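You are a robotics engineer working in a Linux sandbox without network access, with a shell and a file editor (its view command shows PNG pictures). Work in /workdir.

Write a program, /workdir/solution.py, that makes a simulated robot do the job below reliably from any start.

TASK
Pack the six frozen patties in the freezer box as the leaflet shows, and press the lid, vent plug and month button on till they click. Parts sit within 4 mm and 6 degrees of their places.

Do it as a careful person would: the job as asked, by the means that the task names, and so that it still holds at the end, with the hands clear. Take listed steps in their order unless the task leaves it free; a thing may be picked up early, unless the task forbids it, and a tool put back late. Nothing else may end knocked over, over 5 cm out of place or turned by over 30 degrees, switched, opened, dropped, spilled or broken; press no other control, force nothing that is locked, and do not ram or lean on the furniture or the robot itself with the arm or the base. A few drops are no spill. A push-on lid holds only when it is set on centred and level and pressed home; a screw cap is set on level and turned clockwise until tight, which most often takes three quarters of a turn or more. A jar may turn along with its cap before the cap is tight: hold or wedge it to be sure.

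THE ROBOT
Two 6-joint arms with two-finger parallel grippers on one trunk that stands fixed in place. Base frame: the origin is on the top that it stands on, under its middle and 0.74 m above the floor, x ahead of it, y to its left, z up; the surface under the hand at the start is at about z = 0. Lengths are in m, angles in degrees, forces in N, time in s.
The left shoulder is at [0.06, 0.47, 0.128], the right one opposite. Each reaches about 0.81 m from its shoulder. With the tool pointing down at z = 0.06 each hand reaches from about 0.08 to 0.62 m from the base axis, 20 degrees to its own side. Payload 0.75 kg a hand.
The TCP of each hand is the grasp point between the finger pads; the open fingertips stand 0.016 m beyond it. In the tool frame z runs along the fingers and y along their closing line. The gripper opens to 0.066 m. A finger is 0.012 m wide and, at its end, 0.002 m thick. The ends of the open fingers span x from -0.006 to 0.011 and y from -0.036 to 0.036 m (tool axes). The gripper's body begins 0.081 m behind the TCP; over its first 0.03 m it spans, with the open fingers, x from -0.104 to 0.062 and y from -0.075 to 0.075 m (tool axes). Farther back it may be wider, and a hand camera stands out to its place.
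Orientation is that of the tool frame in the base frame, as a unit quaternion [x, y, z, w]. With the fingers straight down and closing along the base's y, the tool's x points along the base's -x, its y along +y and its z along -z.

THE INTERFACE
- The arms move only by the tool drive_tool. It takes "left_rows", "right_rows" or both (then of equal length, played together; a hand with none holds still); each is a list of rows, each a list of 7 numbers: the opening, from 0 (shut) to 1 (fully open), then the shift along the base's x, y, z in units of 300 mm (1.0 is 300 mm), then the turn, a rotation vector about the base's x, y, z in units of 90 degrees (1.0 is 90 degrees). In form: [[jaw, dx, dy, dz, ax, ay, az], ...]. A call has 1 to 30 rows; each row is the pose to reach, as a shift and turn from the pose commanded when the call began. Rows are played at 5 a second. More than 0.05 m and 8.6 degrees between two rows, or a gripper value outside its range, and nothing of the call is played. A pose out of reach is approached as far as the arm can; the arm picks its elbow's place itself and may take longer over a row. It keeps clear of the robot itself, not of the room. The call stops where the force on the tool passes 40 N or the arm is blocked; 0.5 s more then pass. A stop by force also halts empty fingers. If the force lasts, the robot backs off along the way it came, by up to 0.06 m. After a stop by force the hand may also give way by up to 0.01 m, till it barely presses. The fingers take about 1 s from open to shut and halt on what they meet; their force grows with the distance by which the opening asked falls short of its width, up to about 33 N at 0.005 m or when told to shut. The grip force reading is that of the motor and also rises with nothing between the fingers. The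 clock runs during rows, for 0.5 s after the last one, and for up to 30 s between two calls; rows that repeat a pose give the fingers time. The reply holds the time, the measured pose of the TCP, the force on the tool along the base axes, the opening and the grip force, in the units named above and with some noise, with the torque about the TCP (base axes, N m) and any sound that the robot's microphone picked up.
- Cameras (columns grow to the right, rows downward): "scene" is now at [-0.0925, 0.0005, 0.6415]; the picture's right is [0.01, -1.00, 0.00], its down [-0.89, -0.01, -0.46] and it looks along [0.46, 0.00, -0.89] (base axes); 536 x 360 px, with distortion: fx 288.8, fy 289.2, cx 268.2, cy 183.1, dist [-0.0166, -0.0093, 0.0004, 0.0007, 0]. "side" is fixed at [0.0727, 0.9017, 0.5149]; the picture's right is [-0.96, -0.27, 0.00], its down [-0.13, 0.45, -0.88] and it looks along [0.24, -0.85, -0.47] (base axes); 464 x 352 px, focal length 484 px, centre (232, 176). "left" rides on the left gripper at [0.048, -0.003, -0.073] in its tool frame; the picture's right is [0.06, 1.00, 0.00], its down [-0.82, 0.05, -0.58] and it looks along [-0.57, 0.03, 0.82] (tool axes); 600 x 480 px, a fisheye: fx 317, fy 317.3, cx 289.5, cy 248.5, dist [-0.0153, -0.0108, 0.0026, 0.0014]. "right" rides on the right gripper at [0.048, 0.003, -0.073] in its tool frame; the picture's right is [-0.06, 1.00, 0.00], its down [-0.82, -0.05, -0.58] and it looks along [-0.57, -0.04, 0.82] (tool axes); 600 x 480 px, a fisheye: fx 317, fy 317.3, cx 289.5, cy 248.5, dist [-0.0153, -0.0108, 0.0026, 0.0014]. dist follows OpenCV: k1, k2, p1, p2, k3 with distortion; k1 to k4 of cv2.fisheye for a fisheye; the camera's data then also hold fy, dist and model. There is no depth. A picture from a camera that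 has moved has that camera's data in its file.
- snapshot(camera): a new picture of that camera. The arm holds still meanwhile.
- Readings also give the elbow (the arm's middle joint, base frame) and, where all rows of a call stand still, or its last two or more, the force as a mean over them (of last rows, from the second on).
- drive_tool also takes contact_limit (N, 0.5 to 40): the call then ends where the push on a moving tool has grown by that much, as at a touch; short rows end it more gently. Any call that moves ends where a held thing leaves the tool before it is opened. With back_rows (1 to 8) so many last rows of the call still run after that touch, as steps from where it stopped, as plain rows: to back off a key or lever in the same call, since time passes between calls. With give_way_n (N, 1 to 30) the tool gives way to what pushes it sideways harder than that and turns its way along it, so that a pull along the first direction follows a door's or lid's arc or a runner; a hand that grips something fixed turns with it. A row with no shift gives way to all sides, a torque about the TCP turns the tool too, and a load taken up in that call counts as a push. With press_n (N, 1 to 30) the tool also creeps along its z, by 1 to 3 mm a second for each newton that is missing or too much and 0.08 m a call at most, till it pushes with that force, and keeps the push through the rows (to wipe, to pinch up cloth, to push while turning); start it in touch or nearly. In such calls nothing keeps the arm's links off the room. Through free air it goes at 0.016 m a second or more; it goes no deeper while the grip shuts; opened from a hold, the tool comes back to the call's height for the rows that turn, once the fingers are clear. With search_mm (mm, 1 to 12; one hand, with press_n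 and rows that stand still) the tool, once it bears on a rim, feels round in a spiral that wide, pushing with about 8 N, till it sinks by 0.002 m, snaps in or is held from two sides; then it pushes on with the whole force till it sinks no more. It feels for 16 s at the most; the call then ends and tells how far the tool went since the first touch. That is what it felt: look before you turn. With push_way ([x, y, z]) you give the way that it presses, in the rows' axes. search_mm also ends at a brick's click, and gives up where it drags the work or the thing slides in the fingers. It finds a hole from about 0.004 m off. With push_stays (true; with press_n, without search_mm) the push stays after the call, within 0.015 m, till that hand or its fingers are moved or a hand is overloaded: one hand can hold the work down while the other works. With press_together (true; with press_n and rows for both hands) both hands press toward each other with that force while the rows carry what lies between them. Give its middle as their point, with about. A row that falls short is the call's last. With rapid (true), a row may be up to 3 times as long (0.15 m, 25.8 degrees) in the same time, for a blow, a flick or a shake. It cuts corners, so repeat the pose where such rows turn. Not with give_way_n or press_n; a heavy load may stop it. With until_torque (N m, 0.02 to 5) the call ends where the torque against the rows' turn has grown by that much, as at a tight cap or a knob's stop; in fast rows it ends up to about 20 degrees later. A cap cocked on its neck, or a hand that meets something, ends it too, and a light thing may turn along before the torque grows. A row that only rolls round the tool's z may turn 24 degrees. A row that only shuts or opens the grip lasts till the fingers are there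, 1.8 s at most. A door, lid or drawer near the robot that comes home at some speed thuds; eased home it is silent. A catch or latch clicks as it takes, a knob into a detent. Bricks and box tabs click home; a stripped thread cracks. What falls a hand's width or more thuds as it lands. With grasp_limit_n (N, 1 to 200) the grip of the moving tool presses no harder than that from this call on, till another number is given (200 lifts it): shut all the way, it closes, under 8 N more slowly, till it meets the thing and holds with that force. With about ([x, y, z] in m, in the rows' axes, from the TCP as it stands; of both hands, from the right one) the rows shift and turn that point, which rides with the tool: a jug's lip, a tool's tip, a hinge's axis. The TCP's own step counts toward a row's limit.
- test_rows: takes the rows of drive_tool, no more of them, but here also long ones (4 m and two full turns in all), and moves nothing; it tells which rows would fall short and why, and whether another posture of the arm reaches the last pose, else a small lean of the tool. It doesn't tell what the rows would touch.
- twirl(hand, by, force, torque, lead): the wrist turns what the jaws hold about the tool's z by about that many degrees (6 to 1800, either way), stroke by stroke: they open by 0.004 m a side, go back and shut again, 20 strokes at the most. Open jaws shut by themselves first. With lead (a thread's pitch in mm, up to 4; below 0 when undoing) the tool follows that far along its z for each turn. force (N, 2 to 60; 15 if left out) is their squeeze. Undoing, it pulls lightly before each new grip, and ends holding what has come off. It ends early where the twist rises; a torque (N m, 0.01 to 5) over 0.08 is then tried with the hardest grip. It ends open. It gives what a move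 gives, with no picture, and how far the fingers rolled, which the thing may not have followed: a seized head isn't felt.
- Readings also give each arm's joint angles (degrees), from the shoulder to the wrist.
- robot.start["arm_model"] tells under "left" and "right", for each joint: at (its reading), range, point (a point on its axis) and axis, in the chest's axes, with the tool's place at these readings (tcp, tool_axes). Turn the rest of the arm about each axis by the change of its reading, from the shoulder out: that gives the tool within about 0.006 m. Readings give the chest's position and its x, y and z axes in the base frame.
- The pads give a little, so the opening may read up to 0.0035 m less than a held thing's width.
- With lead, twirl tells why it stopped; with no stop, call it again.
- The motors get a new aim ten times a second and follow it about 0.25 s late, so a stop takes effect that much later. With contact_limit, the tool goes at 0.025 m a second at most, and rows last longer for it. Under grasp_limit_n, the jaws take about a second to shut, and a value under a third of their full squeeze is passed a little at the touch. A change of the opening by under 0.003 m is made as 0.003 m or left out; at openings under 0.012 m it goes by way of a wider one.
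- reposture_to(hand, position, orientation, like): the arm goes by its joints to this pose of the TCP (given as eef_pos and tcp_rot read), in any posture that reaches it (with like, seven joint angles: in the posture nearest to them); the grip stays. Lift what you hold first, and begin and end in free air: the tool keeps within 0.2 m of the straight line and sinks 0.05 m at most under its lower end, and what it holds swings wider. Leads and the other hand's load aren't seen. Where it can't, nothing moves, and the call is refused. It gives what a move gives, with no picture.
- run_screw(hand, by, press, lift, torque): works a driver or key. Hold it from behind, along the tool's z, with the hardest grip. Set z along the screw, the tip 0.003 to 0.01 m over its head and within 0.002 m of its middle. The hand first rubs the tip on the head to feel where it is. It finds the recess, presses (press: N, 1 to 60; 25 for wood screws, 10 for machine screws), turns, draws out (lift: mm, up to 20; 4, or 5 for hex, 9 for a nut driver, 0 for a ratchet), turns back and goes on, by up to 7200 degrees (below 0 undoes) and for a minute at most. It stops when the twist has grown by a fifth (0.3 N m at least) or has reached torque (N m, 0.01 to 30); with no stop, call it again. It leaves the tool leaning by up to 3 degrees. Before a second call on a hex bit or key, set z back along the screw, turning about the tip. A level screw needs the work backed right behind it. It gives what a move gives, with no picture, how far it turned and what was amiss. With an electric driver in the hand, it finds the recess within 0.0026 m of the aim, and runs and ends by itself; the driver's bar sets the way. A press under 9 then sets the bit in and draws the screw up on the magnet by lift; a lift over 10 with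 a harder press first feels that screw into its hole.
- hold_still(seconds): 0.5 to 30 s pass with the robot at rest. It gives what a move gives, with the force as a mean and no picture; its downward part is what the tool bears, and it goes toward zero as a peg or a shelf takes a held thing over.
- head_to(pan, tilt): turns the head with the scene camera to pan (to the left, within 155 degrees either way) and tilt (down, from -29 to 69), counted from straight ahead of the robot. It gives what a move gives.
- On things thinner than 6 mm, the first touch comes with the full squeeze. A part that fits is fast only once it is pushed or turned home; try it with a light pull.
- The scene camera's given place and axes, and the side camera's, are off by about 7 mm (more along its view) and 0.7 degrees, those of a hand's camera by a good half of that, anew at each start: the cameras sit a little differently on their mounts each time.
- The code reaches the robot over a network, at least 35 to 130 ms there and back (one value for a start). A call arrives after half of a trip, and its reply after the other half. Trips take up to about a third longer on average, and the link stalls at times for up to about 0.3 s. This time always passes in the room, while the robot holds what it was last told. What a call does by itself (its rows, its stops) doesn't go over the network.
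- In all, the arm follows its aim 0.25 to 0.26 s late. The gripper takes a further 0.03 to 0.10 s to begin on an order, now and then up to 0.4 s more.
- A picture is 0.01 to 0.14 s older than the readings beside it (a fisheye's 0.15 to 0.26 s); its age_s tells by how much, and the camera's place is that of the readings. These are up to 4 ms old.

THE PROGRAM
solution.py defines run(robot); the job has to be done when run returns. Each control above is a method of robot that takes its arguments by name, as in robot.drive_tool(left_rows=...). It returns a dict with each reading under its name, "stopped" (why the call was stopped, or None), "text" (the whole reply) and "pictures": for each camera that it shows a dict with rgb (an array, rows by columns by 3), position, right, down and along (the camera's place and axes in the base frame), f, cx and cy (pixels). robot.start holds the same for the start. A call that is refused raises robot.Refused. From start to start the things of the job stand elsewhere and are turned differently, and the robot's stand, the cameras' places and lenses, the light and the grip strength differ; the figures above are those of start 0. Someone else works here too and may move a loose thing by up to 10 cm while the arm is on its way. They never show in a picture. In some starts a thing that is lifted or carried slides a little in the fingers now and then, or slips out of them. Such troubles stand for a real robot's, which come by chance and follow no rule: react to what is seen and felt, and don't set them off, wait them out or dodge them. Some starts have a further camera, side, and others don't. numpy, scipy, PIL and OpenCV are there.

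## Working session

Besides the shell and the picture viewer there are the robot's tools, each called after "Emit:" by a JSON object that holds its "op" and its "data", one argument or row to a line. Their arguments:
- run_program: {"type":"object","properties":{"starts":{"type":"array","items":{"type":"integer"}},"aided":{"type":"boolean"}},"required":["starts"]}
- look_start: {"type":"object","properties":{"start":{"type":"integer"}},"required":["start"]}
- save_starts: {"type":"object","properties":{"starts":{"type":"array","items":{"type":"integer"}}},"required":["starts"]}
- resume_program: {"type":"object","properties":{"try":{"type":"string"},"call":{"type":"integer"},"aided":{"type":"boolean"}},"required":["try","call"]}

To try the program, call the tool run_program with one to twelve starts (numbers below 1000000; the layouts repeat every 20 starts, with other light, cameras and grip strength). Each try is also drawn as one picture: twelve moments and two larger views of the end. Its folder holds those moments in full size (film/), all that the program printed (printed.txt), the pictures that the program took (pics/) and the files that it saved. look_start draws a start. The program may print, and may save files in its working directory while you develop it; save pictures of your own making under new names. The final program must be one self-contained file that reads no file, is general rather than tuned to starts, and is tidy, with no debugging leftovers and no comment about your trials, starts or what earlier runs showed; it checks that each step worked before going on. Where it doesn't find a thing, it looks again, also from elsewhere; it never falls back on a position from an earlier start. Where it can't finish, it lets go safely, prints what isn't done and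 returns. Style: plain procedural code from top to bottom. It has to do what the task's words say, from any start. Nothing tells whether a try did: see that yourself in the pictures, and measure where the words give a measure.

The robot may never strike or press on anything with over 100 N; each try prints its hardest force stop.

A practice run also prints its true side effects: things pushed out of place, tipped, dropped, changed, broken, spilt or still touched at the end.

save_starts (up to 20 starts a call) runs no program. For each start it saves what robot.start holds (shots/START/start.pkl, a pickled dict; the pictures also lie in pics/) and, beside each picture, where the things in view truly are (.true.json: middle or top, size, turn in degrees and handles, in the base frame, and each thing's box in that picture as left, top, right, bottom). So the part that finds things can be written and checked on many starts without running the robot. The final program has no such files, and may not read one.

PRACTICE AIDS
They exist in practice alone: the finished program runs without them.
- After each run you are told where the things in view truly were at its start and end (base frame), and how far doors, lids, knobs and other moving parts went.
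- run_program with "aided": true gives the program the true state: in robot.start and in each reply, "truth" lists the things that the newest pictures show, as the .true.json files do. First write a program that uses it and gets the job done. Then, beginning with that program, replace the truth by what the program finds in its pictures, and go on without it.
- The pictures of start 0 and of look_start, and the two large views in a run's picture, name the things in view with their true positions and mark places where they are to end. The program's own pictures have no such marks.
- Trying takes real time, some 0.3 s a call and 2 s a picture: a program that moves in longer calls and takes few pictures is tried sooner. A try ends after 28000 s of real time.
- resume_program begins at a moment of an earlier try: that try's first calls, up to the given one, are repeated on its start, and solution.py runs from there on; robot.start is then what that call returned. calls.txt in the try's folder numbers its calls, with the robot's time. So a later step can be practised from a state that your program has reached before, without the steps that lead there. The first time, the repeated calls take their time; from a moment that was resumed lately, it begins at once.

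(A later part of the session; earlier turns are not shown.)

```bash
cd /workdir && cat src/e_look.py
```

```text
# ---------------------------------------------------------------- looking with a hand's camera

LOOK_NOISE = np.diag(np.r_[[0.0003] * 3, np.radians([0.15] * 3)] ** 2)
STATE_DRIFT = np.diag(np.r_[np.radians([0.05] * 6), np.zeros(11)] ** 2)
GRIP_SPREAD = np.r_[0.003, 0.0007, 0.003, np.radians([1.0, 4.0, 1.5])]
ROUND_GRIP_SPREAD = np.r_[0.003, 0.0005, 0.002, np.radians([0.3, 1.5, 0.3])]


def take_picture(rig, arm):
    return rig["robot"].snapshot(camera=arm["name"])["pictures"][arm["name"]]


def best_fit(fits, favour=0.0):
    """The fit that found the largest share of its edges; the first one is favoured by so much."""
    return max(filter(None, fits), key=lambda fit: fit["share"] + favour * (fit is fits[0]), default=None)


def fit_fingers(pic, stated, opening):
    """Finds the black fingers in their own camera's picture."""
    model = finger_model(opening)
    edges = model["edges"][::3]
    normal = edge_geometry(pic, stated, edges)[1]
    shifts = np.stack(np.meshgrid(np.arange(-14, 15), np.arange(-12, 13), np.arange(-20, 21, 2)), -1).reshape(-1, 1, 3) / 1000
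    uv = project(pic, mapped(stated, edges[:, :3] + shifts))
    light = np.log(smooth(pic, 2.0).mean(2) + 10)
    score = np.clip(sample(light, uv + 4 * normal) - sample(light, uv - 4 * normal), 0, 1).mean(1)
    pose = stated @ frame(*shifts[score.argmax(), 0])
    return fit_edges(pic, pose, model, [], pose, np.diag([0.004 ** 2] * 3 + [0.001 ** 2] * 3))


def calibrate_camera(rig, arm):
    """Measures where the camera sits on the gripper, against one background after another."""
    best = None
    side = np.sign(arm["points"][0, 1])
    for x, y, yaw in ((0.2, 0.14, -70), (0.22, 0.12, -120), (0.25, 0.15, -30), (0.2, 0.25, -100)):
        travel(rig, arm, frame(x, side * y, 0.17, side * yaw) @ FINGERS_DOWN)
        best = best_fit([best, fit_fingers(take_picture(rig, arm), inv(arm["stated mount"]), arm["opening"])])
        if best and best["share"] > 0.9:
            break
    if best is None or best["share"] < 0.5:
        raise Trouble("the %s camera does not show its fingers" % arm["name"])
    arm["mount"] = inv(best["pose"])


def covers_for(arm, others=()):
    """What may stand between this hand's camera and a thing: the gripper, its load and the other things."""
    tool = inv(arm["mount"])
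    covers = [(tool, gripper_solids(arm["opening"]))]
    if arm["held"]:
        covers.append((tool @ arm["grip"], COVERS[arm["held"]["kind"]]))
    return covers + [(tool @ inv(tool_pose(arm)) @ other["pose"], COVERS[other["kind"]]) for other in others]


def pose_in(state):
    return frame(*state[13:16], np.degrees(state[16]))


def in_camera(arm, state):
    return inv(tool_pose(arm, state) @ arm["mount"]) @ pose_in(state)


def refine(arm, pic, model, covers, state, cov):
    """Fits the model, and corrects the thing's place and the arm's errors together."""
    expected = in_camera(arm, state)
    rate = np.array([untwist(inv(expected) @ in_camera(arm, state + step)) for step in 1e-4 * np.eye(17)]).T / 1e-4
    spread = rate @ cov @ rate.T + LOOK_NOISE
    fit = fit_edges(pic, expected, model, covers, expected, spread)
    if fit:
        gain = cov @ rate.T @ inv(spread)
        fit["state"] = state + gain @ untwist(inv(expected) @ fit["pose"])
        fit["cov"] = cov - gain @ (spread - inv(inv(spread) + fit["info"])) @ gain.T
    return fit


def fit_level(arm, pic, thing, covers, span, turn):
    """The best fit of the thing as it stands level at its usual height, within span and turn of its last place."""
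    model = MODELS[thing["kind"]]
    flips = (0, 180) if thing["kind"] == "lid" and span > 0.02 else (0,)
    # As long as the wrist's errors are unknown, the search begins from several guesses at them.
    bends = np.radians([0, -2.5, 2.5, -5, 5]) if arm["cov"][3, 3] > np.radians(1.5) ** 2 else [0.0]
    fits = []
    for flip, pitch, roll in product(flips, bends, bends[:3]):
        state, cov = arm["state"].copy(), arm["cov"].copy()
        state[3:5] += pitch, 1.3 * roll
        camera = tool_pose(arm, state) @ arm["mount"]
        found = camera @ search_edges(pic, inv(camera) @ thing["pose"] @ frame(yaw=flip), model, covers, span, turn)
        state[13:] = *found[:2, 3], thing["rests at"], np.radians(yaw_of(found))
        cov[13:], cov[:, 13:] = 0, 0
        cov[13:, 13:] = np.diag([0.01, 0.01, thing["height spread"], 0.05]) ** 2
        fits.append(refine(arm, pic, model, covers, state, cov))
    if arm["linked"] is thing:
        fits.append(refine(arm, pic, model, covers, arm["state"], arm["cov"]))
    return best_fit(fits[::-1], 0.04 * (arm["linked"] is thing))


def fit_askew(arm, pic, thing, covers, span, turn):
    """The best fit of the thing as it leans or lies on something else; the arm's errors count as known."""
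    model, back = MODELS[thing["kind"]], inv(tool_pose(arm) @ arm["mount"])
    lean = np.radians(15 if thing["kind"] in RADIUS else 5)
    flips = (0, 180) if thing["kind"] == "lid" else (0,)
    guesses = [back @ thing["pose"]]
    for height, flip in product((0.002, 0.011, 0.02), flips):
        level = at_height(levelled(thing["pose"]), thing["rests at"] + height) @ frame(yaw=flip)
        found = search_edges(pic, back @ level, model, covers, span, turn)
        guesses += [found @ twist([0, 0, 0, a * lean, b * lean, 0]) for a, b in ((1, 0), (-1, 0), (0, 1), (0, -1))]
    cov = np.diag([0.004, 0.004, 0.004, lean, lean, 0.1]) ** 2
    return best_fit([fit_edges(pic, guess, model, covers, guess, cov) for guess in guesses])


def locate(arm, pic, thing, span, others=()):
    """Looks for the thing within span of its last place, and updates that place if it is there."""
    kind = thing["kind"]
    # On its spot, which has the same colour, plug or button shows only a part of its outline.
    least = LEAST_SHARE[kind] - 0.1 * (kind in PEG_X and "holder" in thing)
    search = (arm, pic, thing, covers_for(arm, others), span, 0 if kind in RADIUS else min(10, 400 * span))
    fit = fit_level(*search)
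    share = fit["share"] if fit else 0
    if share < least + 0.17 and not thing["sits"] and kind not in PEG_X:
        askew = fit_askew(*search)
        if askew and askew["share"] > max(share, least) + 0.12:
            thing["pose"], arm["linked"] = tool_pose(arm) @ arm["mount"] @ askew["pose"], None
            return askew
    if share < least:
        return None
    arm["state"], arm["cov"], arm["linked"] = fit["state"], fit["cov"] + STATE_DRIFT, thing
    thing["pose"] = pose_in(fit["state"])
    return fit


def look_at(rig, arm, thing, span, others=()):
    """Locates the thing from where the hand is, else from a little higher and farther back; gives the picture."""
    for step in (None, frame(x=0.015, z=-0.015)):
        if step is not None:
            move(rig, arm, tool_pose(arm) @ step)
        pic = take_picture(rig, arm)
        if arm["held"]:
            measure_grip(arm, pic)
        if locate(arm, pic, thing, span, others):
            return pic
    raise Trouble("the %s is not where it was" % thing["kind"])


def measure_grip(arm, pic):
    """Updates how the held thing sits in the fingers; if it has slid or swung, it is sought farther off."""
    kind, tool = arm["held"]["kind"], inv(arm["mount"])
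    covers = [(tool, gripper_solids(arm["opening"]))]
    back = inv(arm["grip"])
    lever = np.cross(back[:3, 3], back[:3, :3], axisb=0, axisc=0)
    to_thing = np.block([[back[:3, :3], lever], [np.zeros((3, 3)), back[:3, :3]]])
    cov = to_thing @ np.diag((ROUND_GRIP_SPREAD if kind in RADIUS else GRIP_SPREAD) ** 2) @ to_thing.T
    pinch = frame(x=PAD_X, z=0.01)
    slides = [pinch @ twist([x, 0, z, 0, np.radians(pitch), 0]) @ inv(pinch)
              for x in (0, -0.006, 0.006) for z in (0, 0.005) for pitch in (0, -9, 9)]
    fits = []
    for slide in slides:
        expected = tool @ slide @ arm["grip"]
        fits.append(fit_edges(pic, expected, MODELS[kind], covers, expected, cov))
        if fits[0] and fits[0]["share"] > LEAST_SHARE[kind] + 0.1:
            break
    fit = best_fit(fits, 0.05)
    if not fit or fit["share"] < LEAST_SHARE[kind]:
        raise Trouble("the %s does not sit right in the fingers" % kind)
    arm["grip"] = arm["mount"] @ fit["pose"]
    return fit
```

```bash
cd /workdir && cat src/d_arm.py; cat dev/hooks.py; cat dev/b.sh; cat dev/tw_offset.py
```

```text
# ---------------------------------------------------------------- the arms
# An arm's state is what its readings get wrong (six joint offsets, a twist of the tool and a height),
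# followed by x, y, z and yaw of the thing that its camera looked at last.

JOINTS = [0, 1, 3, 4, 5, 6]
PLAY = np.radians([0.16, 0.82, 0.37, 0.11, 0.14, 0.15])  # how far friction lets each joint trail its command
STICKING = np.radians(0.2)  # and how much farther before a joint at rest breaks loose
STATE_SPREAD = np.r_[np.radians([1.2, 0.9, 0.9, 2.8, 1.8, 1.2]), [0.002] * 3, np.radians([0.7, 0.7, 1.5]), 0.002, np.ones(4)]
FULL_OPENING = 0.066
PAD_X = 0.0028  # the middle of the fingertips along the tool's x
ARM_LENGTH, HAND_LENGTH = 0.604, 0.2  # from the shoulder to the wrist, and from there to the TCP
FOOT_RADIUS = 0.1235  # the robot lets the TCP come no nearer to an arm's first axis
TRAVEL_HEIGHT = 0.14
WRIST_RANGE = 165.0
FRICTION_FORCE, GRIP_FORCE, HOME_FORCE, PRESS_FORCE = 5.5, 15.0, 23.0, 34.0
GRIP_WIDTH = {"box": 0.0026, "rack": 0.0073, "lid": 0.0155, "patty": 0.0525, "plug": 0.0228, "button": 0.0347}
ROW_UNITS = np.array([0.3] * 3 + [np.pi / 2] * 3)
BODY = np.array([[x, y, -0.081] for x in np.linspace(-0.104, 0.062, 7) for y in np.linspace(-0.075, 0.075, 7)])


class Trouble(Exception):
    """A step did not work."""


def new_arm(start, name):
    model = start["arm_model"][name]
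    chest = from_axes(start["chest axes"], start["chest position"])
    axes = np.array(model["axis"])[JOINTS] @ chest[:3, :3].T
    arm = {"name": name, "axes": axes / norm(axes, axis=1)[:, None], "points": mapped(chest, model["point"])[JOINTS],
           "zero": np.radians(model["at"])[JOINTS], "range": np.radians(model["range"])[JOINTS],
           "zero pose": chest @ from_axes(model["tool_axes"], model["tcp"]),
           "state": np.zeros(17), "cov": np.diag(STATE_SPREAD ** 2), "linked": None,
           "play": np.zeros(6), "jaw": FULL_OPENING, "held": None}
    take_readings(arm, start)
    arm["mount"] = arm["stated mount"] = inv(chain(arm, arm["joints"])[0]) @ camera_pose(start["pictures"][name])
    return arm


def chain(arm, joints):
    """The tool's pose as it is read at these joint angles, and how it moves with each of them."""
    pose, axes, points = np.eye(4), [], []
    for axis, point, angle in zip(arm["axes"], arm["points"], joints - arm["zero"]):
        axes.append(pose[:3, :3] @ axis)
        points.append(mapped(pose, point))
        turn = twist(np.r_[0, 0, 0, axis * angle])
        turn[:3, 3] = point - turn[:3, :3] @ point
        pose = pose @ turn
    pose = pose @ arm["zero pose"]
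    return pose, np.c_[np.cross(axes, pose[:3, 3] - np.array(points)), axes].T


def solve_chain(arm, pose, joints):
    for _ in range(20):
        reached, rate = chain(arm, joints)
        miss = gap(pose, reached)
        if norm(miss) < 2e-5:
            return joints
        joints = joints + np.clip(np.linalg.solve(rate.T @ rate + 1e-6 * np.eye(6), rate.T @ miss), -0.3, 0.3)
    raise Trouble("a place is out of the %s arm's reach" % arm["name"])


def tool_pose(arm, state=None):
    """Where the tool truly is, as far as the arm's errors are known."""
    state = arm["state"] if state is None else state
    return frame(z=state[12]) @ chain(arm, arm["joints"] + state[:6])[0] @ twist(state[6:12])


def joints_for(arm, pose, joints):
    state = arm["state"]
    return solve_chain(arm, frame(z=-state[12]) @ pose @ inv(twist(state[6:12])), joints + state[:6]) - state[:6]


def take_readings(arm, reply):
    """Joint angles that agree best with both the angles and the pose that were read, each of them rounded."""
    name = arm["name"]
    pose = twist(np.r_[reply[name + "_eef_pos"], Rotation.from_quat(reply[name + "_tcp_rot"]).as_rotvec()])
    joints = np.radians(reply[name + "_joint angles"])[JOINTS]
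    reached, rate = chain(arm, joints)
    weight = np.array([100.0] * 3 + [0.7] * 3)
    arm["joints"] = joints + np.linalg.solve((rate.T * weight) @ rate + np.eye(6), (rate.T * weight) @ gap(pose, reached))
    arm["opening"] = reply[name + "_opening"]
    arm["force"] = np.array(reply.get(name + "_mean force", reply[name + "_ft_force"]))


def unrolled(arm, pose):
    """A pose as bearing and distance from the shoulder, height, turn of the wrist and lean of the tool."""
    dx, dy = pose[:2, 3] - arm["points"][0, :2]
    bearing, yaw = np.degrees(np.arctan2(dy, dx)), yaw_of(pose)
    lean = untwist(inv(frame(yaw=yaw) @ FINGERS_DOWN) @ pose)[3:]
    return np.r_[bearing, np.hypot(dx, dy), pose[2, 3], wrapped(yaw - bearing), lean]


def rolled(arm, parts):
    upright = frame(*arm["points"][0, :2], 0, parts[0]) @ frame(parts[1], 0, parts[2], parts[3]) @ FINGERS_DOWN
    return upright @ twist(np.r_[0, 0, 0, parts[4:]])


def spare_reach(arm, pose):
    """How much farther from the shoulder the arm could hold the tool."""
    return ARM_LENGTH - norm(mapped(pose, [0, 0, -HAND_LENGTH]) - arm["points"][1])


def within_reach(arm, pose):
    """The pose, drawn in where the arm is too short and pushed out where the fingers would come too near its foot."""
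    parts = unrolled(arm, pose)
    parts[1] += min(spare_reach(arm, pose) - 0.008, 0)
    if parts[1] < 0.15 and parts[2] < 0.11:
        as_read = chain(arm, joints_for(arm, pose, arm["joints"]))[0]
        parts[1] += max(FOOT_RADIUS - unrolled(arm, as_read)[1], 0)
    return rolled(arm, parts)


def led(play, step):
    """How far the command must lead each joint after this step of the joints."""
    bound = np.maximum(PLAY, np.minimum(abs(play), PLAY + STICKING) - abs(step))
    return np.clip(play + 8 * step, -bound, bound)


def let_go(arm):
    """Notes that the held thing has left the fingers, and where."""
    arm["held"]["pose"] = levelled(tool_pose(arm) @ arm["grip"])
    arm["held"] = arm["linked"] = None


def send(rig, arm, commands, still=1, **options):
    """Plays a list of joint commands as rows, and keeps track of how far the command leads the joints."""
    commands = [arm["joints"] + arm["play"]] + commands
    commands += commands[-1:] * still
    poses = [chain(arm, command)[0] for command in commands]
    rows = [[arm["jaw"] / FULL_OPENING] + (gap(pose, poses[0]) / ROW_UNITS).tolist() for pose in poses[1:]]
    reply = rig["robot"].drive_tool(**{arm["name"] + "_rows": rows}, **options)
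    take_readings(arm, reply)
    arm["play"] = commands[-1] - arm["joints"]
    rig["clicks"] += any("snap" in line or "click" in line for line in reply["text"].split("\n") if "heard" in line)
    if reply["stopped"]:
        arm["play"] = np.zeros(6)
    thing = arm["held"]
    if thing and (arm["opening"] < GRIP_WIDTH[thing["kind"]] / 2 or "left the tool" in (reply["stopped"] or "")):
        let_go(arm)
        raise Trouble("the %s slipped out of the fingers" % thing["kind"])
    if reply["stopped"]:
        raise Trouble("the %s arm was %s" % (arm["name"], reply["stopped"]))


def drive(rig, arm, path):
    """Plays a list of tool poses, leading each joint by what its friction holds back."""
    began = joints = arm["joints"]
    play, commands = arm["play"], []
    for pose in path:
        goal = joints_for(arm, pose, joints)
        joints, play = goal, led(play, goal - joints)
        commands.append(joints + play)
    send(rig, arm, commands)
    sliding = (abs(arm["joints"] - began) > 0.002) & (abs(play) >= PLAY)
    arm["play"] = np.where(sliding, play, np.clip(arm["play"], -PLAY - STICKING, PLAY + STICKING))


def between(arm, start, goal, share):
    """A pose on the way from start to goal: nearly a straight line, but never close past the shoulder."""
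    a, b = unrolled(arm, start), unrolled(arm, goal)
    parts, swing = a + (b - a) * share, np.radians(b[0] - a[0])
    parts[1] = max(parts[1] * np.cos(swing / 2) / np.cos(swing * (share - 0.5)), min(a[1], b[1], 0.28))
    return rolled(arm, parts)


def move(rig, arm, goal, step=0.035):
    """Eases the tool to the goal, by at most about step in a row."""
    here, goal = tool_pose(arm), within_reach(arm, goal)
    start, end = unrolled(arm, here), unrolled(arm, goal)
    way = end - start
    length = norm([np.radians(way[0]) * max(start[1], end[1]), way[1], way[2]])
    turn = max(norm([way[0] + way[3], *np.degrees(way[4:])]), abs(way[3]) / 2)
    count = int(1.5 * max(length / step, turn / 7.0)) + 4
    if count > 27:
        move(rig, arm, between(arm, here, goal, 0.5), step)
        return move(rig, arm, goal, step)
    drive(rig, arm, [between(arm, here, goal, s * s * (3 - 2 * s)) for s in np.arange(1, count + 1) / count])


def settle(rig, arm, goal, within=0.0006):
    """Moves to the goal and corrects until the tool is there sideways."""
    goal = within_reach(arm, goal)
    for _ in range(7):
        move(rig, arm, goal, 0.015)
        miss = gap(goal, tool_pose(arm))
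        if max(norm(miss[:2]), abs(miss[2]) / 4, norm(miss[3:]) * 0.08) < within:
            break


def lower(rig, arm, goal, step):
    """Straight down to the goal in short steps; gives the height that is left where something is in the way."""
    left, stalls, deeper = tool_pose(arm)[2, 3] - goal[2, 3], 0, 0
    for _ in range(25):
        if left < 0.0015 or stalls > 1:
            break
        force, aim = arm["force"][2], left - left / np.ceil(left / step)
        move(rig, arm, shifted(goal, (aim - deeper) * UP), 0.01)
        before, left = left, tool_pose(arm)[2, 3] - goal[2, 3]
        # A step that falls short without force has met only the joints' friction, and the next one aims deeper.
        short, bearing = left > (before + aim) / 2, arm["force"][2] > FRICTION_FORCE
        deeper = min(deeper + 0.001, 0.003) if short and not bearing else 0
        stalls += (short and bearing) + 2 * (left > aim + 0.002 and arm["force"][2] > max(force, 0) + 8)
    return left


def rise(rig, arm, height, step=0.035):
    """Straight up; the first stretch is made in short moves, each of which keeps the tool on its line."""
    start = tool_pose(arm)
    for z in start[2, 3] + np.array([0.008, 0.025]):
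        if z < height - 0.01:
            move(rig, arm, at_height(start, z), 0.01)
    if start[2, 3] < height - 0.005:
        move(rig, arm, at_height(start, height), step)


def bear_down(rig, arm, spot, deeper):
    """Pushes a little harder and keeps the tip over the spot. Only shoulder and elbow are loaded, so the wrist stays put."""
    rate = chain(arm, arm["joints"])[1]
    load = rate[2] * [0, 1, 1, 0, 0, 0]
    drift = gap(at_height(spot, tool_pose(arm)[2, 3]), tool_pose(arm))
    more = 0.5 * np.linalg.solve(rate, drift) - deeper * load / (load @ load)
    send(rig, arm, [arm["joints"] + arm["play"] + share * more for share in (0.5, 1.0)], still=2)


def clicked(rig, thing):
    return rig["clicks"] > thing["clicks before"]


def press(rig, arm, thing, spot, depth):
    """Pushes down at the spot, no farther than depth, until the thing clicks, and then on till it sits flat."""
    for _ in range(50):
        enough = HOME_FORCE if clicked(rig, thing) else PRESS_FORCE
        if arm["force"][2] > enough or tool_pose(arm)[2, 3] < spot[2, 3] - depth:
            break
        bear_down(rig, arm, spot, 0.002)
    thing["home"] = clicked(rig, thing)
    move(rig, arm, at_height(spot, tool_pose(arm)[2, 3]), 0.01)


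def drag(rig, arm, shift):
    """Bears lightly on what lies under the fingertips and draws it along by the level shift."""
    spot = tool_pose(arm)
    for _ in range(3):
        bear_down(rig, arm, spot, 0.002)
    spot = shifted(spot, shift)
    for _ in range(14):
        if gap(spot, tool_pose(arm))[:2] @ shift[:2] < 0.0003 * norm(shift[:2]):
            break
        bear_down(rig, arm, spot, 0.0)
    move(rig, arm, tool_pose(arm), 0.01)


def set_jaw(rig, arm, opening):
    arm["jaw"] = opening
    send(rig, arm, [], still=3, grasp_limit_n=GRIP_FORCE)


def room(rig, arm, pose):
    """The least distance from the gripper's body to the head's post, the arm's own foot and the leaning leaflet."""
    points = mapped(pose, BODY)
    post = norm(points[:, :2], axis=1) - 0.035
    foot = norm(points[:, :2] - arm["points"][0, :2], axis=1) - 0.055
    leaflet = np.maximum(rig["leaflet"][0] + 0.3 * points[:, 2] - points[:, 0],
                         abs(points[:, 1] - rig["leaflet"][1]) - LEAFLET_HALF_WIDTH)
    return min(post.min(), foot.min(), leaflet.min())


def travel(rig, arm, goal, height=TRAVEL_HEIGHT):
    """Up to the height, over to the goal and down to it. Where room is short, the wrist turns out in the open."""
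    rise(rig, arm, height)
    here, over = tool_pose(arm), at_height(goal, max(height, goal[2, 3]))
    rooms = [room(rig, arm, between(arm, here, over, share)) for share in np.linspace(0, 1, 25)]
    if min(rooms) < min(rooms[0], rooms[-1], 0.025) - 0.003:
        for end in (here, over):
            open_place = np.array([-35 * np.sign(arm["points"][0, 1]), 0.3, over[2, 3], unrolled(arm, end)[3], 0, 0, 0])
            move(rig, arm, rolled(arm, open_place))
    move(rig, arm, over)
    if goal[2, 3] < height:
        move(rig, arm, goal)


def park(rig, arm, outward=0.0):
    """Takes the hand aside, out of the head's view and the other hand's way."""
    goal = rolled(arm, np.array([outward * np.sign(arm["points"][0, 1]), 0.23, 0.21, 0, 0, 0, 0]))
    if norm(gap(goal, tool_pose(arm))[:3]) > 0.03:
        travel(rig, arm, goal)
# ---- practice only
from itertools import takewhile
import pickle, time, traceback
LOG={'drive':[],'fits':[],'pics':[]}
TRUE={'freezer box':'box','patty rack':'rack','frozen patty':'patty','freezer box lid':'lid','vent plug':'plug','month button':'button'}
NOW=[0,0]
import builtins
_detail=open('detail.txt','w')
def print(*a):
    builtins.print(*a,file=_detail,flush=True)
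    if str(a[0]).startswith(('Trouble','Not done','The box','END','STOPPED')): builtins.print(*a)
def install(rig):
    g=globals(); rb=rig['robot']
    def keep(pic):
        for i,p in enumerate(LOG['pics']):
            if p['rgb'] is pic['rgb']: return i
        LOG['pics'].append({k:v for k,v in pic.items() if isinstance(k,str)}); return len(LOG['pics'])-1
    class P:
        start=rb.start; Refused=rb.Refused; last=None
        def __getattr__(s,n):
            def call(**k):
                r=getattr(rb,n)(**k); s.last=r; NOW[0]=r.get('time_s',NOW[0]); NOW[1]+=1
                if n=='snapshot':
                    p=list(r['pictures'].values())[0]; p['truth']=r.get('truth'); p['call']=NOW[1]
                    if k['camera']=='scene': print('  [%d] scene'%keep(p))
                if r.get('stopped'): print('STOPPED',NOW,r['stopped'])
                for line in r['text'].split('\n'):
                    if 'heard' in line.lower(): print('SOUND',NOW,line)
                return r
            return call
    rig['robot']=proxy=P()
    s0=g['send']
    def send(rig,arm,commands,still=1,**o):
        j0,p0=arm['joints'].copy(),arm['play'].copy(); h=arm['name']; goal=arm.pop('goal',None)
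        try: s0(rig,arm,commands,still,**o)
        finally:
            r=proxy.last
            if h+'_ft_force' in r: LOG['drive'].append(dict(h=h,j0=j0,p0=p0,jg=goal,cmd=commands[-1] if commands else j0+p0,j1=arm['joints'].copy(),n=len(commands),F=np.r_[arm['force'],r[h+'_moment']],held=arm['held'] and arm['held']['kind'],t=r['time_s'],op=arm['opening'],call=NOW[1],T=tool_pose(arm),by=[f.name for f in traceback.extract_stack()[-6:-1]]))
    g['send']=send
    d0=g['drive']
    def drive(rig,arm,path):
        j=arm['joints']
        for T in path[::4]+path[-1:]: j=joints_for(arm,T,j)
        arm['goal']=j; d0(rig,arm,path)
    g['drive']=drive
    t0=g['take_picture']
    def take_picture(rig,arm):
        pic=t0(rig,arm); pic['h']=arm['name']; pic['opening']=arm['opening']; pic['cam']=tool_pose(arm)@arm['mount']; pic['mount']=arm['mount']; keep(pic); return pic
    g['take_picture']=take_picture
    l0=g['locate']
    def locate(arm,pic,thing,span,others=(),**k):
        before=pickle.dumps((arm,thing,span,others,k)); old=thing['pose']
        f=l0(arm,pic,thing,span,others,**k); i=keep(pic)
        LOG['fits'].append(dict(pic=i,what=thing['kind'],fit=f,before=before,cam=tool_pose(arm)@arm['mount'],pose=thing['pose']))
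        msg=''
        if f:
            msg=('' if 'state' in f else 'ASKEW %.0f '%tilt_of(thing['pose']))+'%.2f n%d at %s %.1f moved %s'%(f['share'],f['count'],np.round(thing['pose'][:3,3]*1e3,1),yaw_of(thing['pose']),np.round(gap(thing['pose'],old)[[0,1,2,5]]*[1e3,1e3,1e3,57.3],1))
        c=[t for t in pic.get('truth') or [] if TRUE.get(t['name'])==thing['kind']]
        if c:
            tr=min(c,key=lambda t:norm(np.r_[t['centre'][:2],t['foot_top_z'][0]]-thing['pose'][:3,3])); msg+=' true %s z%s y%s t%s'%(tr['centre'][:2],tr['foot_top_z'][0],tr['yaw'],tr.get('tilt'))
        print('  [%d] %s %s%s'%(i,thing['kind'],'' if f else 'NOT FOUND',msg))
        return f
    g['locate']=locate
    m0=g['measure_grip']
    def measure_grip(arm,pic):
        before=pickle.dumps(arm); old=arm['grip']; f=None; k=arm['held']['kind']
        try: f=m0(arm,pic)
        finally:
            i=keep(pic); LOG['fits'].append(dict(pic=i,what='held '+k,fit=f,before=before,grip=arm['grip']))
            print('  [%d] held %s'%(i,k),'NOT FOUND' if not f else '%.2f n%d at %s change %s'%(f['share'],f['count'],np.round(arm['grip'][:3,3]*1e3,1),np.round(gap(arm['grip'],old)*([1e3]*3+[57.3]*3),1)))
        return f
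    g['measure_grip']=measure_grip
    f0=g['fit_fingers']
    def fit_fingers(pic,*a):
        f=f0(pic,*a); LOG['fits'].append(dict(pic=keep(pic),what='fingers',fit=f)); print('  fingers',f and '%.2f'%f['share']); return f
    g['fit_fingers']=fit_fingers
    def trace(name,show):
        f0=g[name]
        def f(rig,*a,**k):
            if name in ('deliver','survey'): print('=====',name,NOW,show(rig,*a) if name=='deliver' else '')
            r=f0(rig,*a,**k)
            if name!='deliver': print('   >',name,show(rig,*a),np.round(r,4) if isinstance(r,float) else '')
            return r
        g[name]=f
    miss=lambda arm,T:np.round(gap(T,tool_pose(arm))*([1e3]*3+[57.3]*3),1)
    trace('deliver',lambda rig,arm,t,*a:(t['kind'],np.round(t['pose'][:2,3],3).tolist()))
    trace('check_seat',lambda rig,arm,t:'off %s %s'%(t['kind'],np.round((t['pose']-rig['box']['pose']@t['seat'])[:3,3]*1e3,1)))
    trace('drag',lambda rig,arm,d:'%s F %s'%(np.round(d[:2]*1e3,1),' '.join('%.0f'%d['F'][2] for d in LOG['drive'][-18:] if 'drag' in d['by'])))
    trace('survey',lambda rig,*a:'leaflet %s '%np.round(rig['leaflet'],3)+' '.join('%s%s'%(t['kind'],np.round(t['pose'][:2,3]*1e3).astype(int)) for t in rig['loose']))
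    trace('lower',lambda rig,arm,T,*a:'z %.4f miss %s F %s'%(T[2,3],miss(arm,T),arm['force']))
    trace('grasp',lambda rig,arm,*a:'%s %s yaw %.0f wrist %.0f lean %.0f room %.3f opening %.4f'%(a[0]['kind'],arm['name'],yaw_of(tool_pose(arm)),unrolled(arm,tool_pose(arm))[3],57.3*unrolled(arm,tool_pose(arm))[5],room(rig,arm,tool_pose(arm)),arm['opening']))
    trace('press',lambda rig,arm,*a:' '.join('%.0f'%d['F'][2] for d in list(takewhile(lambda d:'press' in d['by'],LOG['drive'][::-1]))[::-1]))
    trace('release',lambda rig,arm,*a:'opening %.4f'%[d for d in LOG['drive'] if 'set_jaw' in d['by']][-1]['op'])
    LOG['rig']=rig
def dump():
    rig=LOG.pop('rig'); LOG['arms']={a['name']:a for a in rig['arms']}
    for p in LOG['pics']: p['rgb']=cv2.imencode('.png',p['rgb'])[1]
    pickle.dump(LOG,open('log.pkl','wb'))
    print('END',NOW)
np.set_printoptions(suppress=True,linewidth=170)

_insist,_run=insist,run
def insist(rig,*a):
    if 'rig' not in LOG:
        install(rig); globals().get('tweak',lambda rig:0)(rig)
    return _insist(rig,*a)
def run(robot):
    try: _run(robot)
    finally: dump()
cd /workdir; for f in src/[a-f]_*.py dev/hooks.py "$@"; do cat $f; echo; echo; done > solution.py; python3 -m py_compile solution.py
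def tweak(rig):
    g=globals(); s0=g['set_down']; rng=np.random.default_rng(1)
    def set_down(rig,arm,holder,seat):
        if arm['held']['kind']=='patty' and rng.random()<0.6:
            a=rng.uniform(0,6.28); seat=seat@frame(0.0045*np.cos(a),0.002*np.sin(a))
        s0(rig,arm,holder,seat)
    g['set_down']=set_down
```

```bash
cd /workdir && cat src/a_geom.py src/c_find.py
```

```text
from itertools import product

import cv2
import numpy as np
from numpy.linalg import inv, norm
from scipy.spatial import ConvexHull
from scipy.spatial.transform import Rotation

# ---------------------------------------------------------------- poses

UP = np.array([0.0, 0.0, 1.0])
FINGERS_DOWN = np.diag([-1.0, 1.0, -1.0, 1.0])


def twist(d):
    """The pose with shift d[:3] and rotation vector d[3:]."""
    pose = np.eye(4)
    pose[:3, :3] = cv2.Rodrigues(np.array(d[3:6], float))[0]
    pose[:3, 3] = d[:3]
    return pose


def untwist(pose):
    return np.r_[pose[:3, 3], Rotation.from_matrix(pose[:3, :3]).as_rotvec()]


def frame(x=0.0, y=0.0, z=0.0, yaw=0.0):
    return twist([x, y, z, 0.0, 0.0, np.radians(yaw)])


def from_axes(axes, position):
    return twist(np.r_[position, Rotation.from_matrix(np.array(axes).T).as_rotvec()])


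def gap(goal, pose):
    """Shift and turn, in base axes, that take pose to goal."""
    turn = Rotation.from_matrix(goal[:3, :3] @ pose[:3, :3].T).as_rotvec()
    return np.r_[goal[:3, 3] - pose[:3, 3], turn]


def shifted(pose, d):
    """The pose shifted by d[:3] and turned by d[3:], both in base axes."""
    out = pose.copy()
    out[:3, 3] += d[:3]
    if len(d) > 3:
        out[:3, :3] = Rotation.from_rotvec(d[3:]).as_matrix() @ pose[:3, :3]
    return out


def at_height(pose, z):
    return shifted(pose, [0, 0, z - pose[2, 3]])


def mapped(pose, points):
    return np.asarray(points) @ pose[:3, :3].T + pose[:3, 3]


def yaw_of(pose):
    """Turn about the vertical in degrees; holds for things and for the tool pointing down."""
    return np.degrees(np.arctan2(-pose[0, 1], pose[1, 1]))


def tilt_of(pose):
    return np.degrees(np.arccos(min(1.0, abs(pose[2, 2]))))


def levelled(pose):
    return frame(*pose[:3, 3], yaw_of(pose))


def wrapped(angle, period=360.0):
    return (angle + period / 2) % period - period / 2


def apart(a, b):
    """Level distance between two poses."""
    return norm(a[:2, 3] - b[:2, 3])


# ---------------------------------------------------------------- cameras


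def camera_pose(pic):
    return from_axes([pic["right"], pic["down"], pic["along"]], pic["position"])


def project(pic, points):
    """Pixels of points given in the camera's frame."""
    x, y, z = points[..., 0], points[..., 1], points[..., 2]
    k = pic.get("dist", np.zeros(5))
    if pic.get("model") == "fisheye":
        r = np.hypot(x, y) + 1e-12
        t = np.minimum(np.arctan2(r, z), 1.5)
        t2 = t * t
        scale = t * (1 + t2 * (k[0] + t2 * (k[1] + t2 * (k[2] + t2 * k[3])))) / r
        a, b = x * scale, y * scale
    else:
        a, b = x / np.maximum(z, 1e-3), y / np.maximum(z, 1e-3)
        r2 = np.minimum(a * a + b * b, 2.5)
        scale = 1 + r2 * (k[0] + r2 * (k[1] + r2 * k[4]))
        a, b = (a * scale + 2 * k[2] * a * b + k[3] * (r2 + 2 * a * a),
                b * scale + k[2] * (r2 + 2 * b * b) + 2 * k[3] * a * b)
    return np.stack([pic["f"] * a + pic["cx"], pic.get("fy", pic["f"]) * b + pic["cy"]], -1)


def in_picture(pic, uv, margin=4):
    rows, cols = pic["rgb"].shape[:2]
    ok = (uv[..., 0] > margin) & (uv[..., 0] < cols - 1 - margin)
    ok &= (uv[..., 1] > margin) & (uv[..., 1] < rows - 1 - margin)
    if pic.get("model") == "fisheye":
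        ok &= np.hypot(uv[..., 0] - pic["cx"], uv[..., 1] - pic["cy"]) < pic["f"]
    return ok


def sample(image, uv):
    """The image's values at a two-dimensional array of pixels."""
    uv = uv.astype(np.float32)
    return cv2.remap(image, uv[..., 0], uv[..., 1], cv2.INTER_LINEAR, borderMode=cv2.BORDER_REPLICATE)


def smooth(pic, sigma=0.7):
    key = ("smooth", sigma)
    if key not in pic:
        pic[key] = cv2.GaussianBlur(pic["rgb"].astype(np.float32), (0, 0), sigma)
    return pic[key]


# ---------------------------------------------------------------- solids that hide what lies behind them


def solid(points, grow=0.0):
    """The planes that bound the convex hull of the points."""
    planes = np.unique(np.round(ConvexHull(points).equations, 7), axis=0)
    planes[:, 3] -= grow
    return planes


def block(cx, cy, hx, hy, z0, z1, grow=0.0):
    return solid([[cx + a * hx, cy + b * hy, z] for a in (1, -1) for b in (1, -1) for z in (z0, z1)], grow)


def drum(cx, cy, radius, z0, z1, grow=0.0):
    turn = np.arange(16) * np.pi / 8
    return solid([[cx + radius * np.cos(a), cy + radius * np.sin(a), z] for a in turn for z in (z0, z1)], grow)


def blocked(planes, eye, points, reach=1.0):
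    """Whether the line from the eye, up to reach times the way to each point, meets the solid."""
    start = planes[:, :3] @ eye + planes[:, 3]
    rate = (points - eye) @ planes[:, :3].T
    t = -start / np.where(abs(rate) < 1e-12, 1e-12, rate)
    return np.maximum(np.where(rate < 0, t, 0).max(1), 0) < np.minimum(np.where(rate >= 0, t, 99).min(1), reach)


def hidden(covers, points):
    """Which points (camera frame) lie behind one of the covers, each a pose and its solids."""
    out = np.zeros(len(points), bool)
    for pose, solids in covers:
        back = inv(pose)
        local = mapped(back, points)
        for planes in solids:
            out |= blocked(planes, back[:3, 3], local)
    return out


def gripper_solids(opening):
    blade = [[0.008, 0, 0.016], [-0.0023, 0, 0.016], [0.008, 0.002, 0.016], [-0.0023, 0.002, 0.016],
             [-0.0207, 0.005, -0.035], [-0.0207, 0.02, -0.035], [0.0136, 0.0163, -0.015], [0.0136, 0, -0.015],
             [0.016, 0, -0.035], [0.016, 0.02, -0.035]]
    root = [[x, y, z] for y in (0.003, 0.023) for x, z in
            [(0.016, -0.026), (0.027, -0.036), (0.029, -0.046), (0.024, -0.085), (-0.028, -0.085), (-0.028, -0.048),
             (-0.0207, -0.035)]]
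    solids = [solid((np.array(part) + [0, opening / 2, 0]) * [1, side, 1], 0.0013)
              for part in (blade, root) for side in (1, -1)]
    return solids + [block(-0.041, 0, 0.069, 0.09, -0.12, -0.079)]


# ---------------------------------------------------------------- finding things by colour in the head's picture

CELL = 0.0025
GRID = np.stack(np.meshgrid(np.arange(-0.1, 0.68, CELL), np.arange(-0.72, 0.72, CELL), [0.0], indexing="ij"), -1)[:, :, 0]
# Lowest and highest blueness, pinkness and lightness against the table's wood, and how soft these bounds are.
TINTS = {"wood": ([-0.2, -0.09, -0.7], [0.17, 0.05, 0.45], 0.02),
         "box": ([0.04, -0.04, -0.45], [0.17, 0.06, 0.35], 0.02),
         "rack": ([0.14, -0.04, -0.25], [0.4, 0.11, 1.2], 0.03),
         "patty": ([-0.18, 0.05, -0.35], [0.12, 0.24, 0.8], 0.02),
         "lid": ([0.45, -0.4, -1.1], [1.4, 0.05, 0.3], 0.08),
         "plug": ([-1.1, 0.3, -2.4], [-0.15, 1.1, -0.05], 0.07),
         "button": ([-1.6, -1.5, -0.6], [-0.4, -0.35, 0.8], 0.1)}
LEAST_SCORE = {"rack": 0.6, "lid": 0.5, "patty": 0.67, "plug": 0.6, "button": 0.4}
LEAFLET_HALF_WIDTH = 0.21
HALF_SIZE = {"box": (BOX_X, BOX_Y), "rack": (RACK_X, RACK_Y), "lid": (LID_X, LID_Y)}


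def tints_at(pic, height):
    """The picture laid flat at this height, as blueness, pinkness and lightness against the table's wood."""
    uv = project(pic, mapped(inv(camera_pose(pic)), GRID + height * UP))
    red, green, blue = np.log(sample(smooth(pic), uv) + 6).transpose(2, 0, 1)
    tints, shown = np.dstack([(blue - red) / 2, (blue + red) / 2 - green, green]), in_picture(pic, uv, 0)
    wood = shown & (abs(GRID[..., 0] - 0.22) < 0.2) & (abs(GRID[..., 1]) < 0.2)
    return np.where(shown[..., None], tints - np.median(tints[wood], axis=0), 0)


def likeness(tints, kind):
    low, high, soft = TINTS[kind]
    inside = np.minimum(tints - low, high - tints) / (soft * np.array([1, 1, 4]))
    return np.clip(0.5 + 0.5 * inside.min(-1), 0, 1).astype(np.float32)


def outside(kind, pose, points):
    """How far points lie outside the footprint of a thing; below zero inside."""
    local = mapped(inv(levelled(pose)), points)[..., :2]
    if kind in RADIUS:
        return norm(local, axis=-1) - RADIUS[kind]
    beyond = abs(local) - HALF_SIZE[kind]
    return norm(np.maximum(beyond, 0), axis=-1) + np.minimum(beyond.max(-1), 0)


def band_mean(image, kind, yaw, inner, outer):
    """At each place, the image's mean over a band round the outline of a thing that stands there."""
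    steps = np.arange(-48, 49) * CELL
    depth = outside(kind, frame(yaw=yaw), np.stack(np.meshgrid(steps, steps, [0.0], indexing="ij"), -1)[:, :, 0])
    band = ((depth >= inner) & (depth < outer)).astype(np.float32)
    return cv2.filter2D(image, -1, band / band.sum())


def sightings(pic, kind, height, allowed):
    """The places where the thing's colour fills its outline and ends there, the best first."""
    tints = tints_at(pic, height)
    own = likeness(tints, kind)
    foreign = np.max([likeness(tints, other) for other in (kind, "rack", "lid", "patty")], axis=0)
    yaws, rim = ([0.0], 0.02) if kind in RADIUS else (np.arange(-90.0, 90.0, 6.0), 0.013)
    scores = np.array([band_mean(own, kind, yaw, -0.025, -0.002) * (1 - band_mean(foreign, kind, yaw, 0.005, rim))
                       for yaw in yaws])
    score, found = scores.max(0) * allowed, []
    while len(found) < 8:
        peak = np.unravel_index(cv2.GaussianBlur(score, (0, 0), 1.5).argmax(), score.shape)
        if score[peak] < LEAST_SCORE[kind]:
            break
        found.append(frame(*GRID[peak][:2], height, yaws[scores[:, peak[0], peak[1]].argmax()]))
        score = score * (outside(kind, found[-1], GRID) > 0.02)
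    return found


def sight_box(pic, allowed, filled):
    """Fits the box's outline round the likeliest patches of clear plastic and filling; the best fit comes first."""
    tints = tints_at(pic, BOX_HEIGHT / 2)
    own = np.max([likeness(tints, kind) for kind in (("box", "rack", "patty") if filled else ("box",))], axis=0)
    score = (cv2.GaussianBlur(own, (0, 0), 0.035 / CELL) - 0.8 * cv2.GaussianBlur(own, (0, 0), 0.09 / CELL)) * allowed
    camera, found = camera_pose(pic), []
    for _ in range(2):
        peak = np.unravel_index(score.argmax(), score.shape)
        pose = search_edges(pic, inv(camera) @ frame(*GRID[peak][:2], BOX_HEIGHT), MODELS["box"], [], 0.04, 90)
        fit = fit_edges(pic, pose, MODELS["box"], [], pose, np.diag([0.008, 0.008, 0.004, 0.01, 0.01, 0.1]) ** 2)
        if fit and fit["share"] > 0.25:
            found.append((fit["share"] * score[peak], at_height(levelled(camera @ fit["pose"]), BOX_HEIGHT)))
        score = score * (norm(GRID - GRID[peak], axis=-1) > 0.1)
    return [pose for _, pose in sorted(found, key=lambda entry: -entry[0])]


def sight_leaflet(pic):
    """The middle of the leaflet's foot: where the wide stretch of printed paper at the back begins."""
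    tints = tints_at(pic, 0.0)
    paper = np.maximum(likeness(tints, "rack"), likeness(tints, "lid"))
    stripes = cv2.blur(paper, (int(2 * LEAFLET_HALF_WIDTH / CELL), 1)) * (abs(GRID[..., 1]) < 0.25)
    behind = np.cumsum(stripes[::-1] - 0.4, axis=0)[::-1]
    return GRID[np.unravel_index(behind.argmax(), behind.shape)][:2]
```

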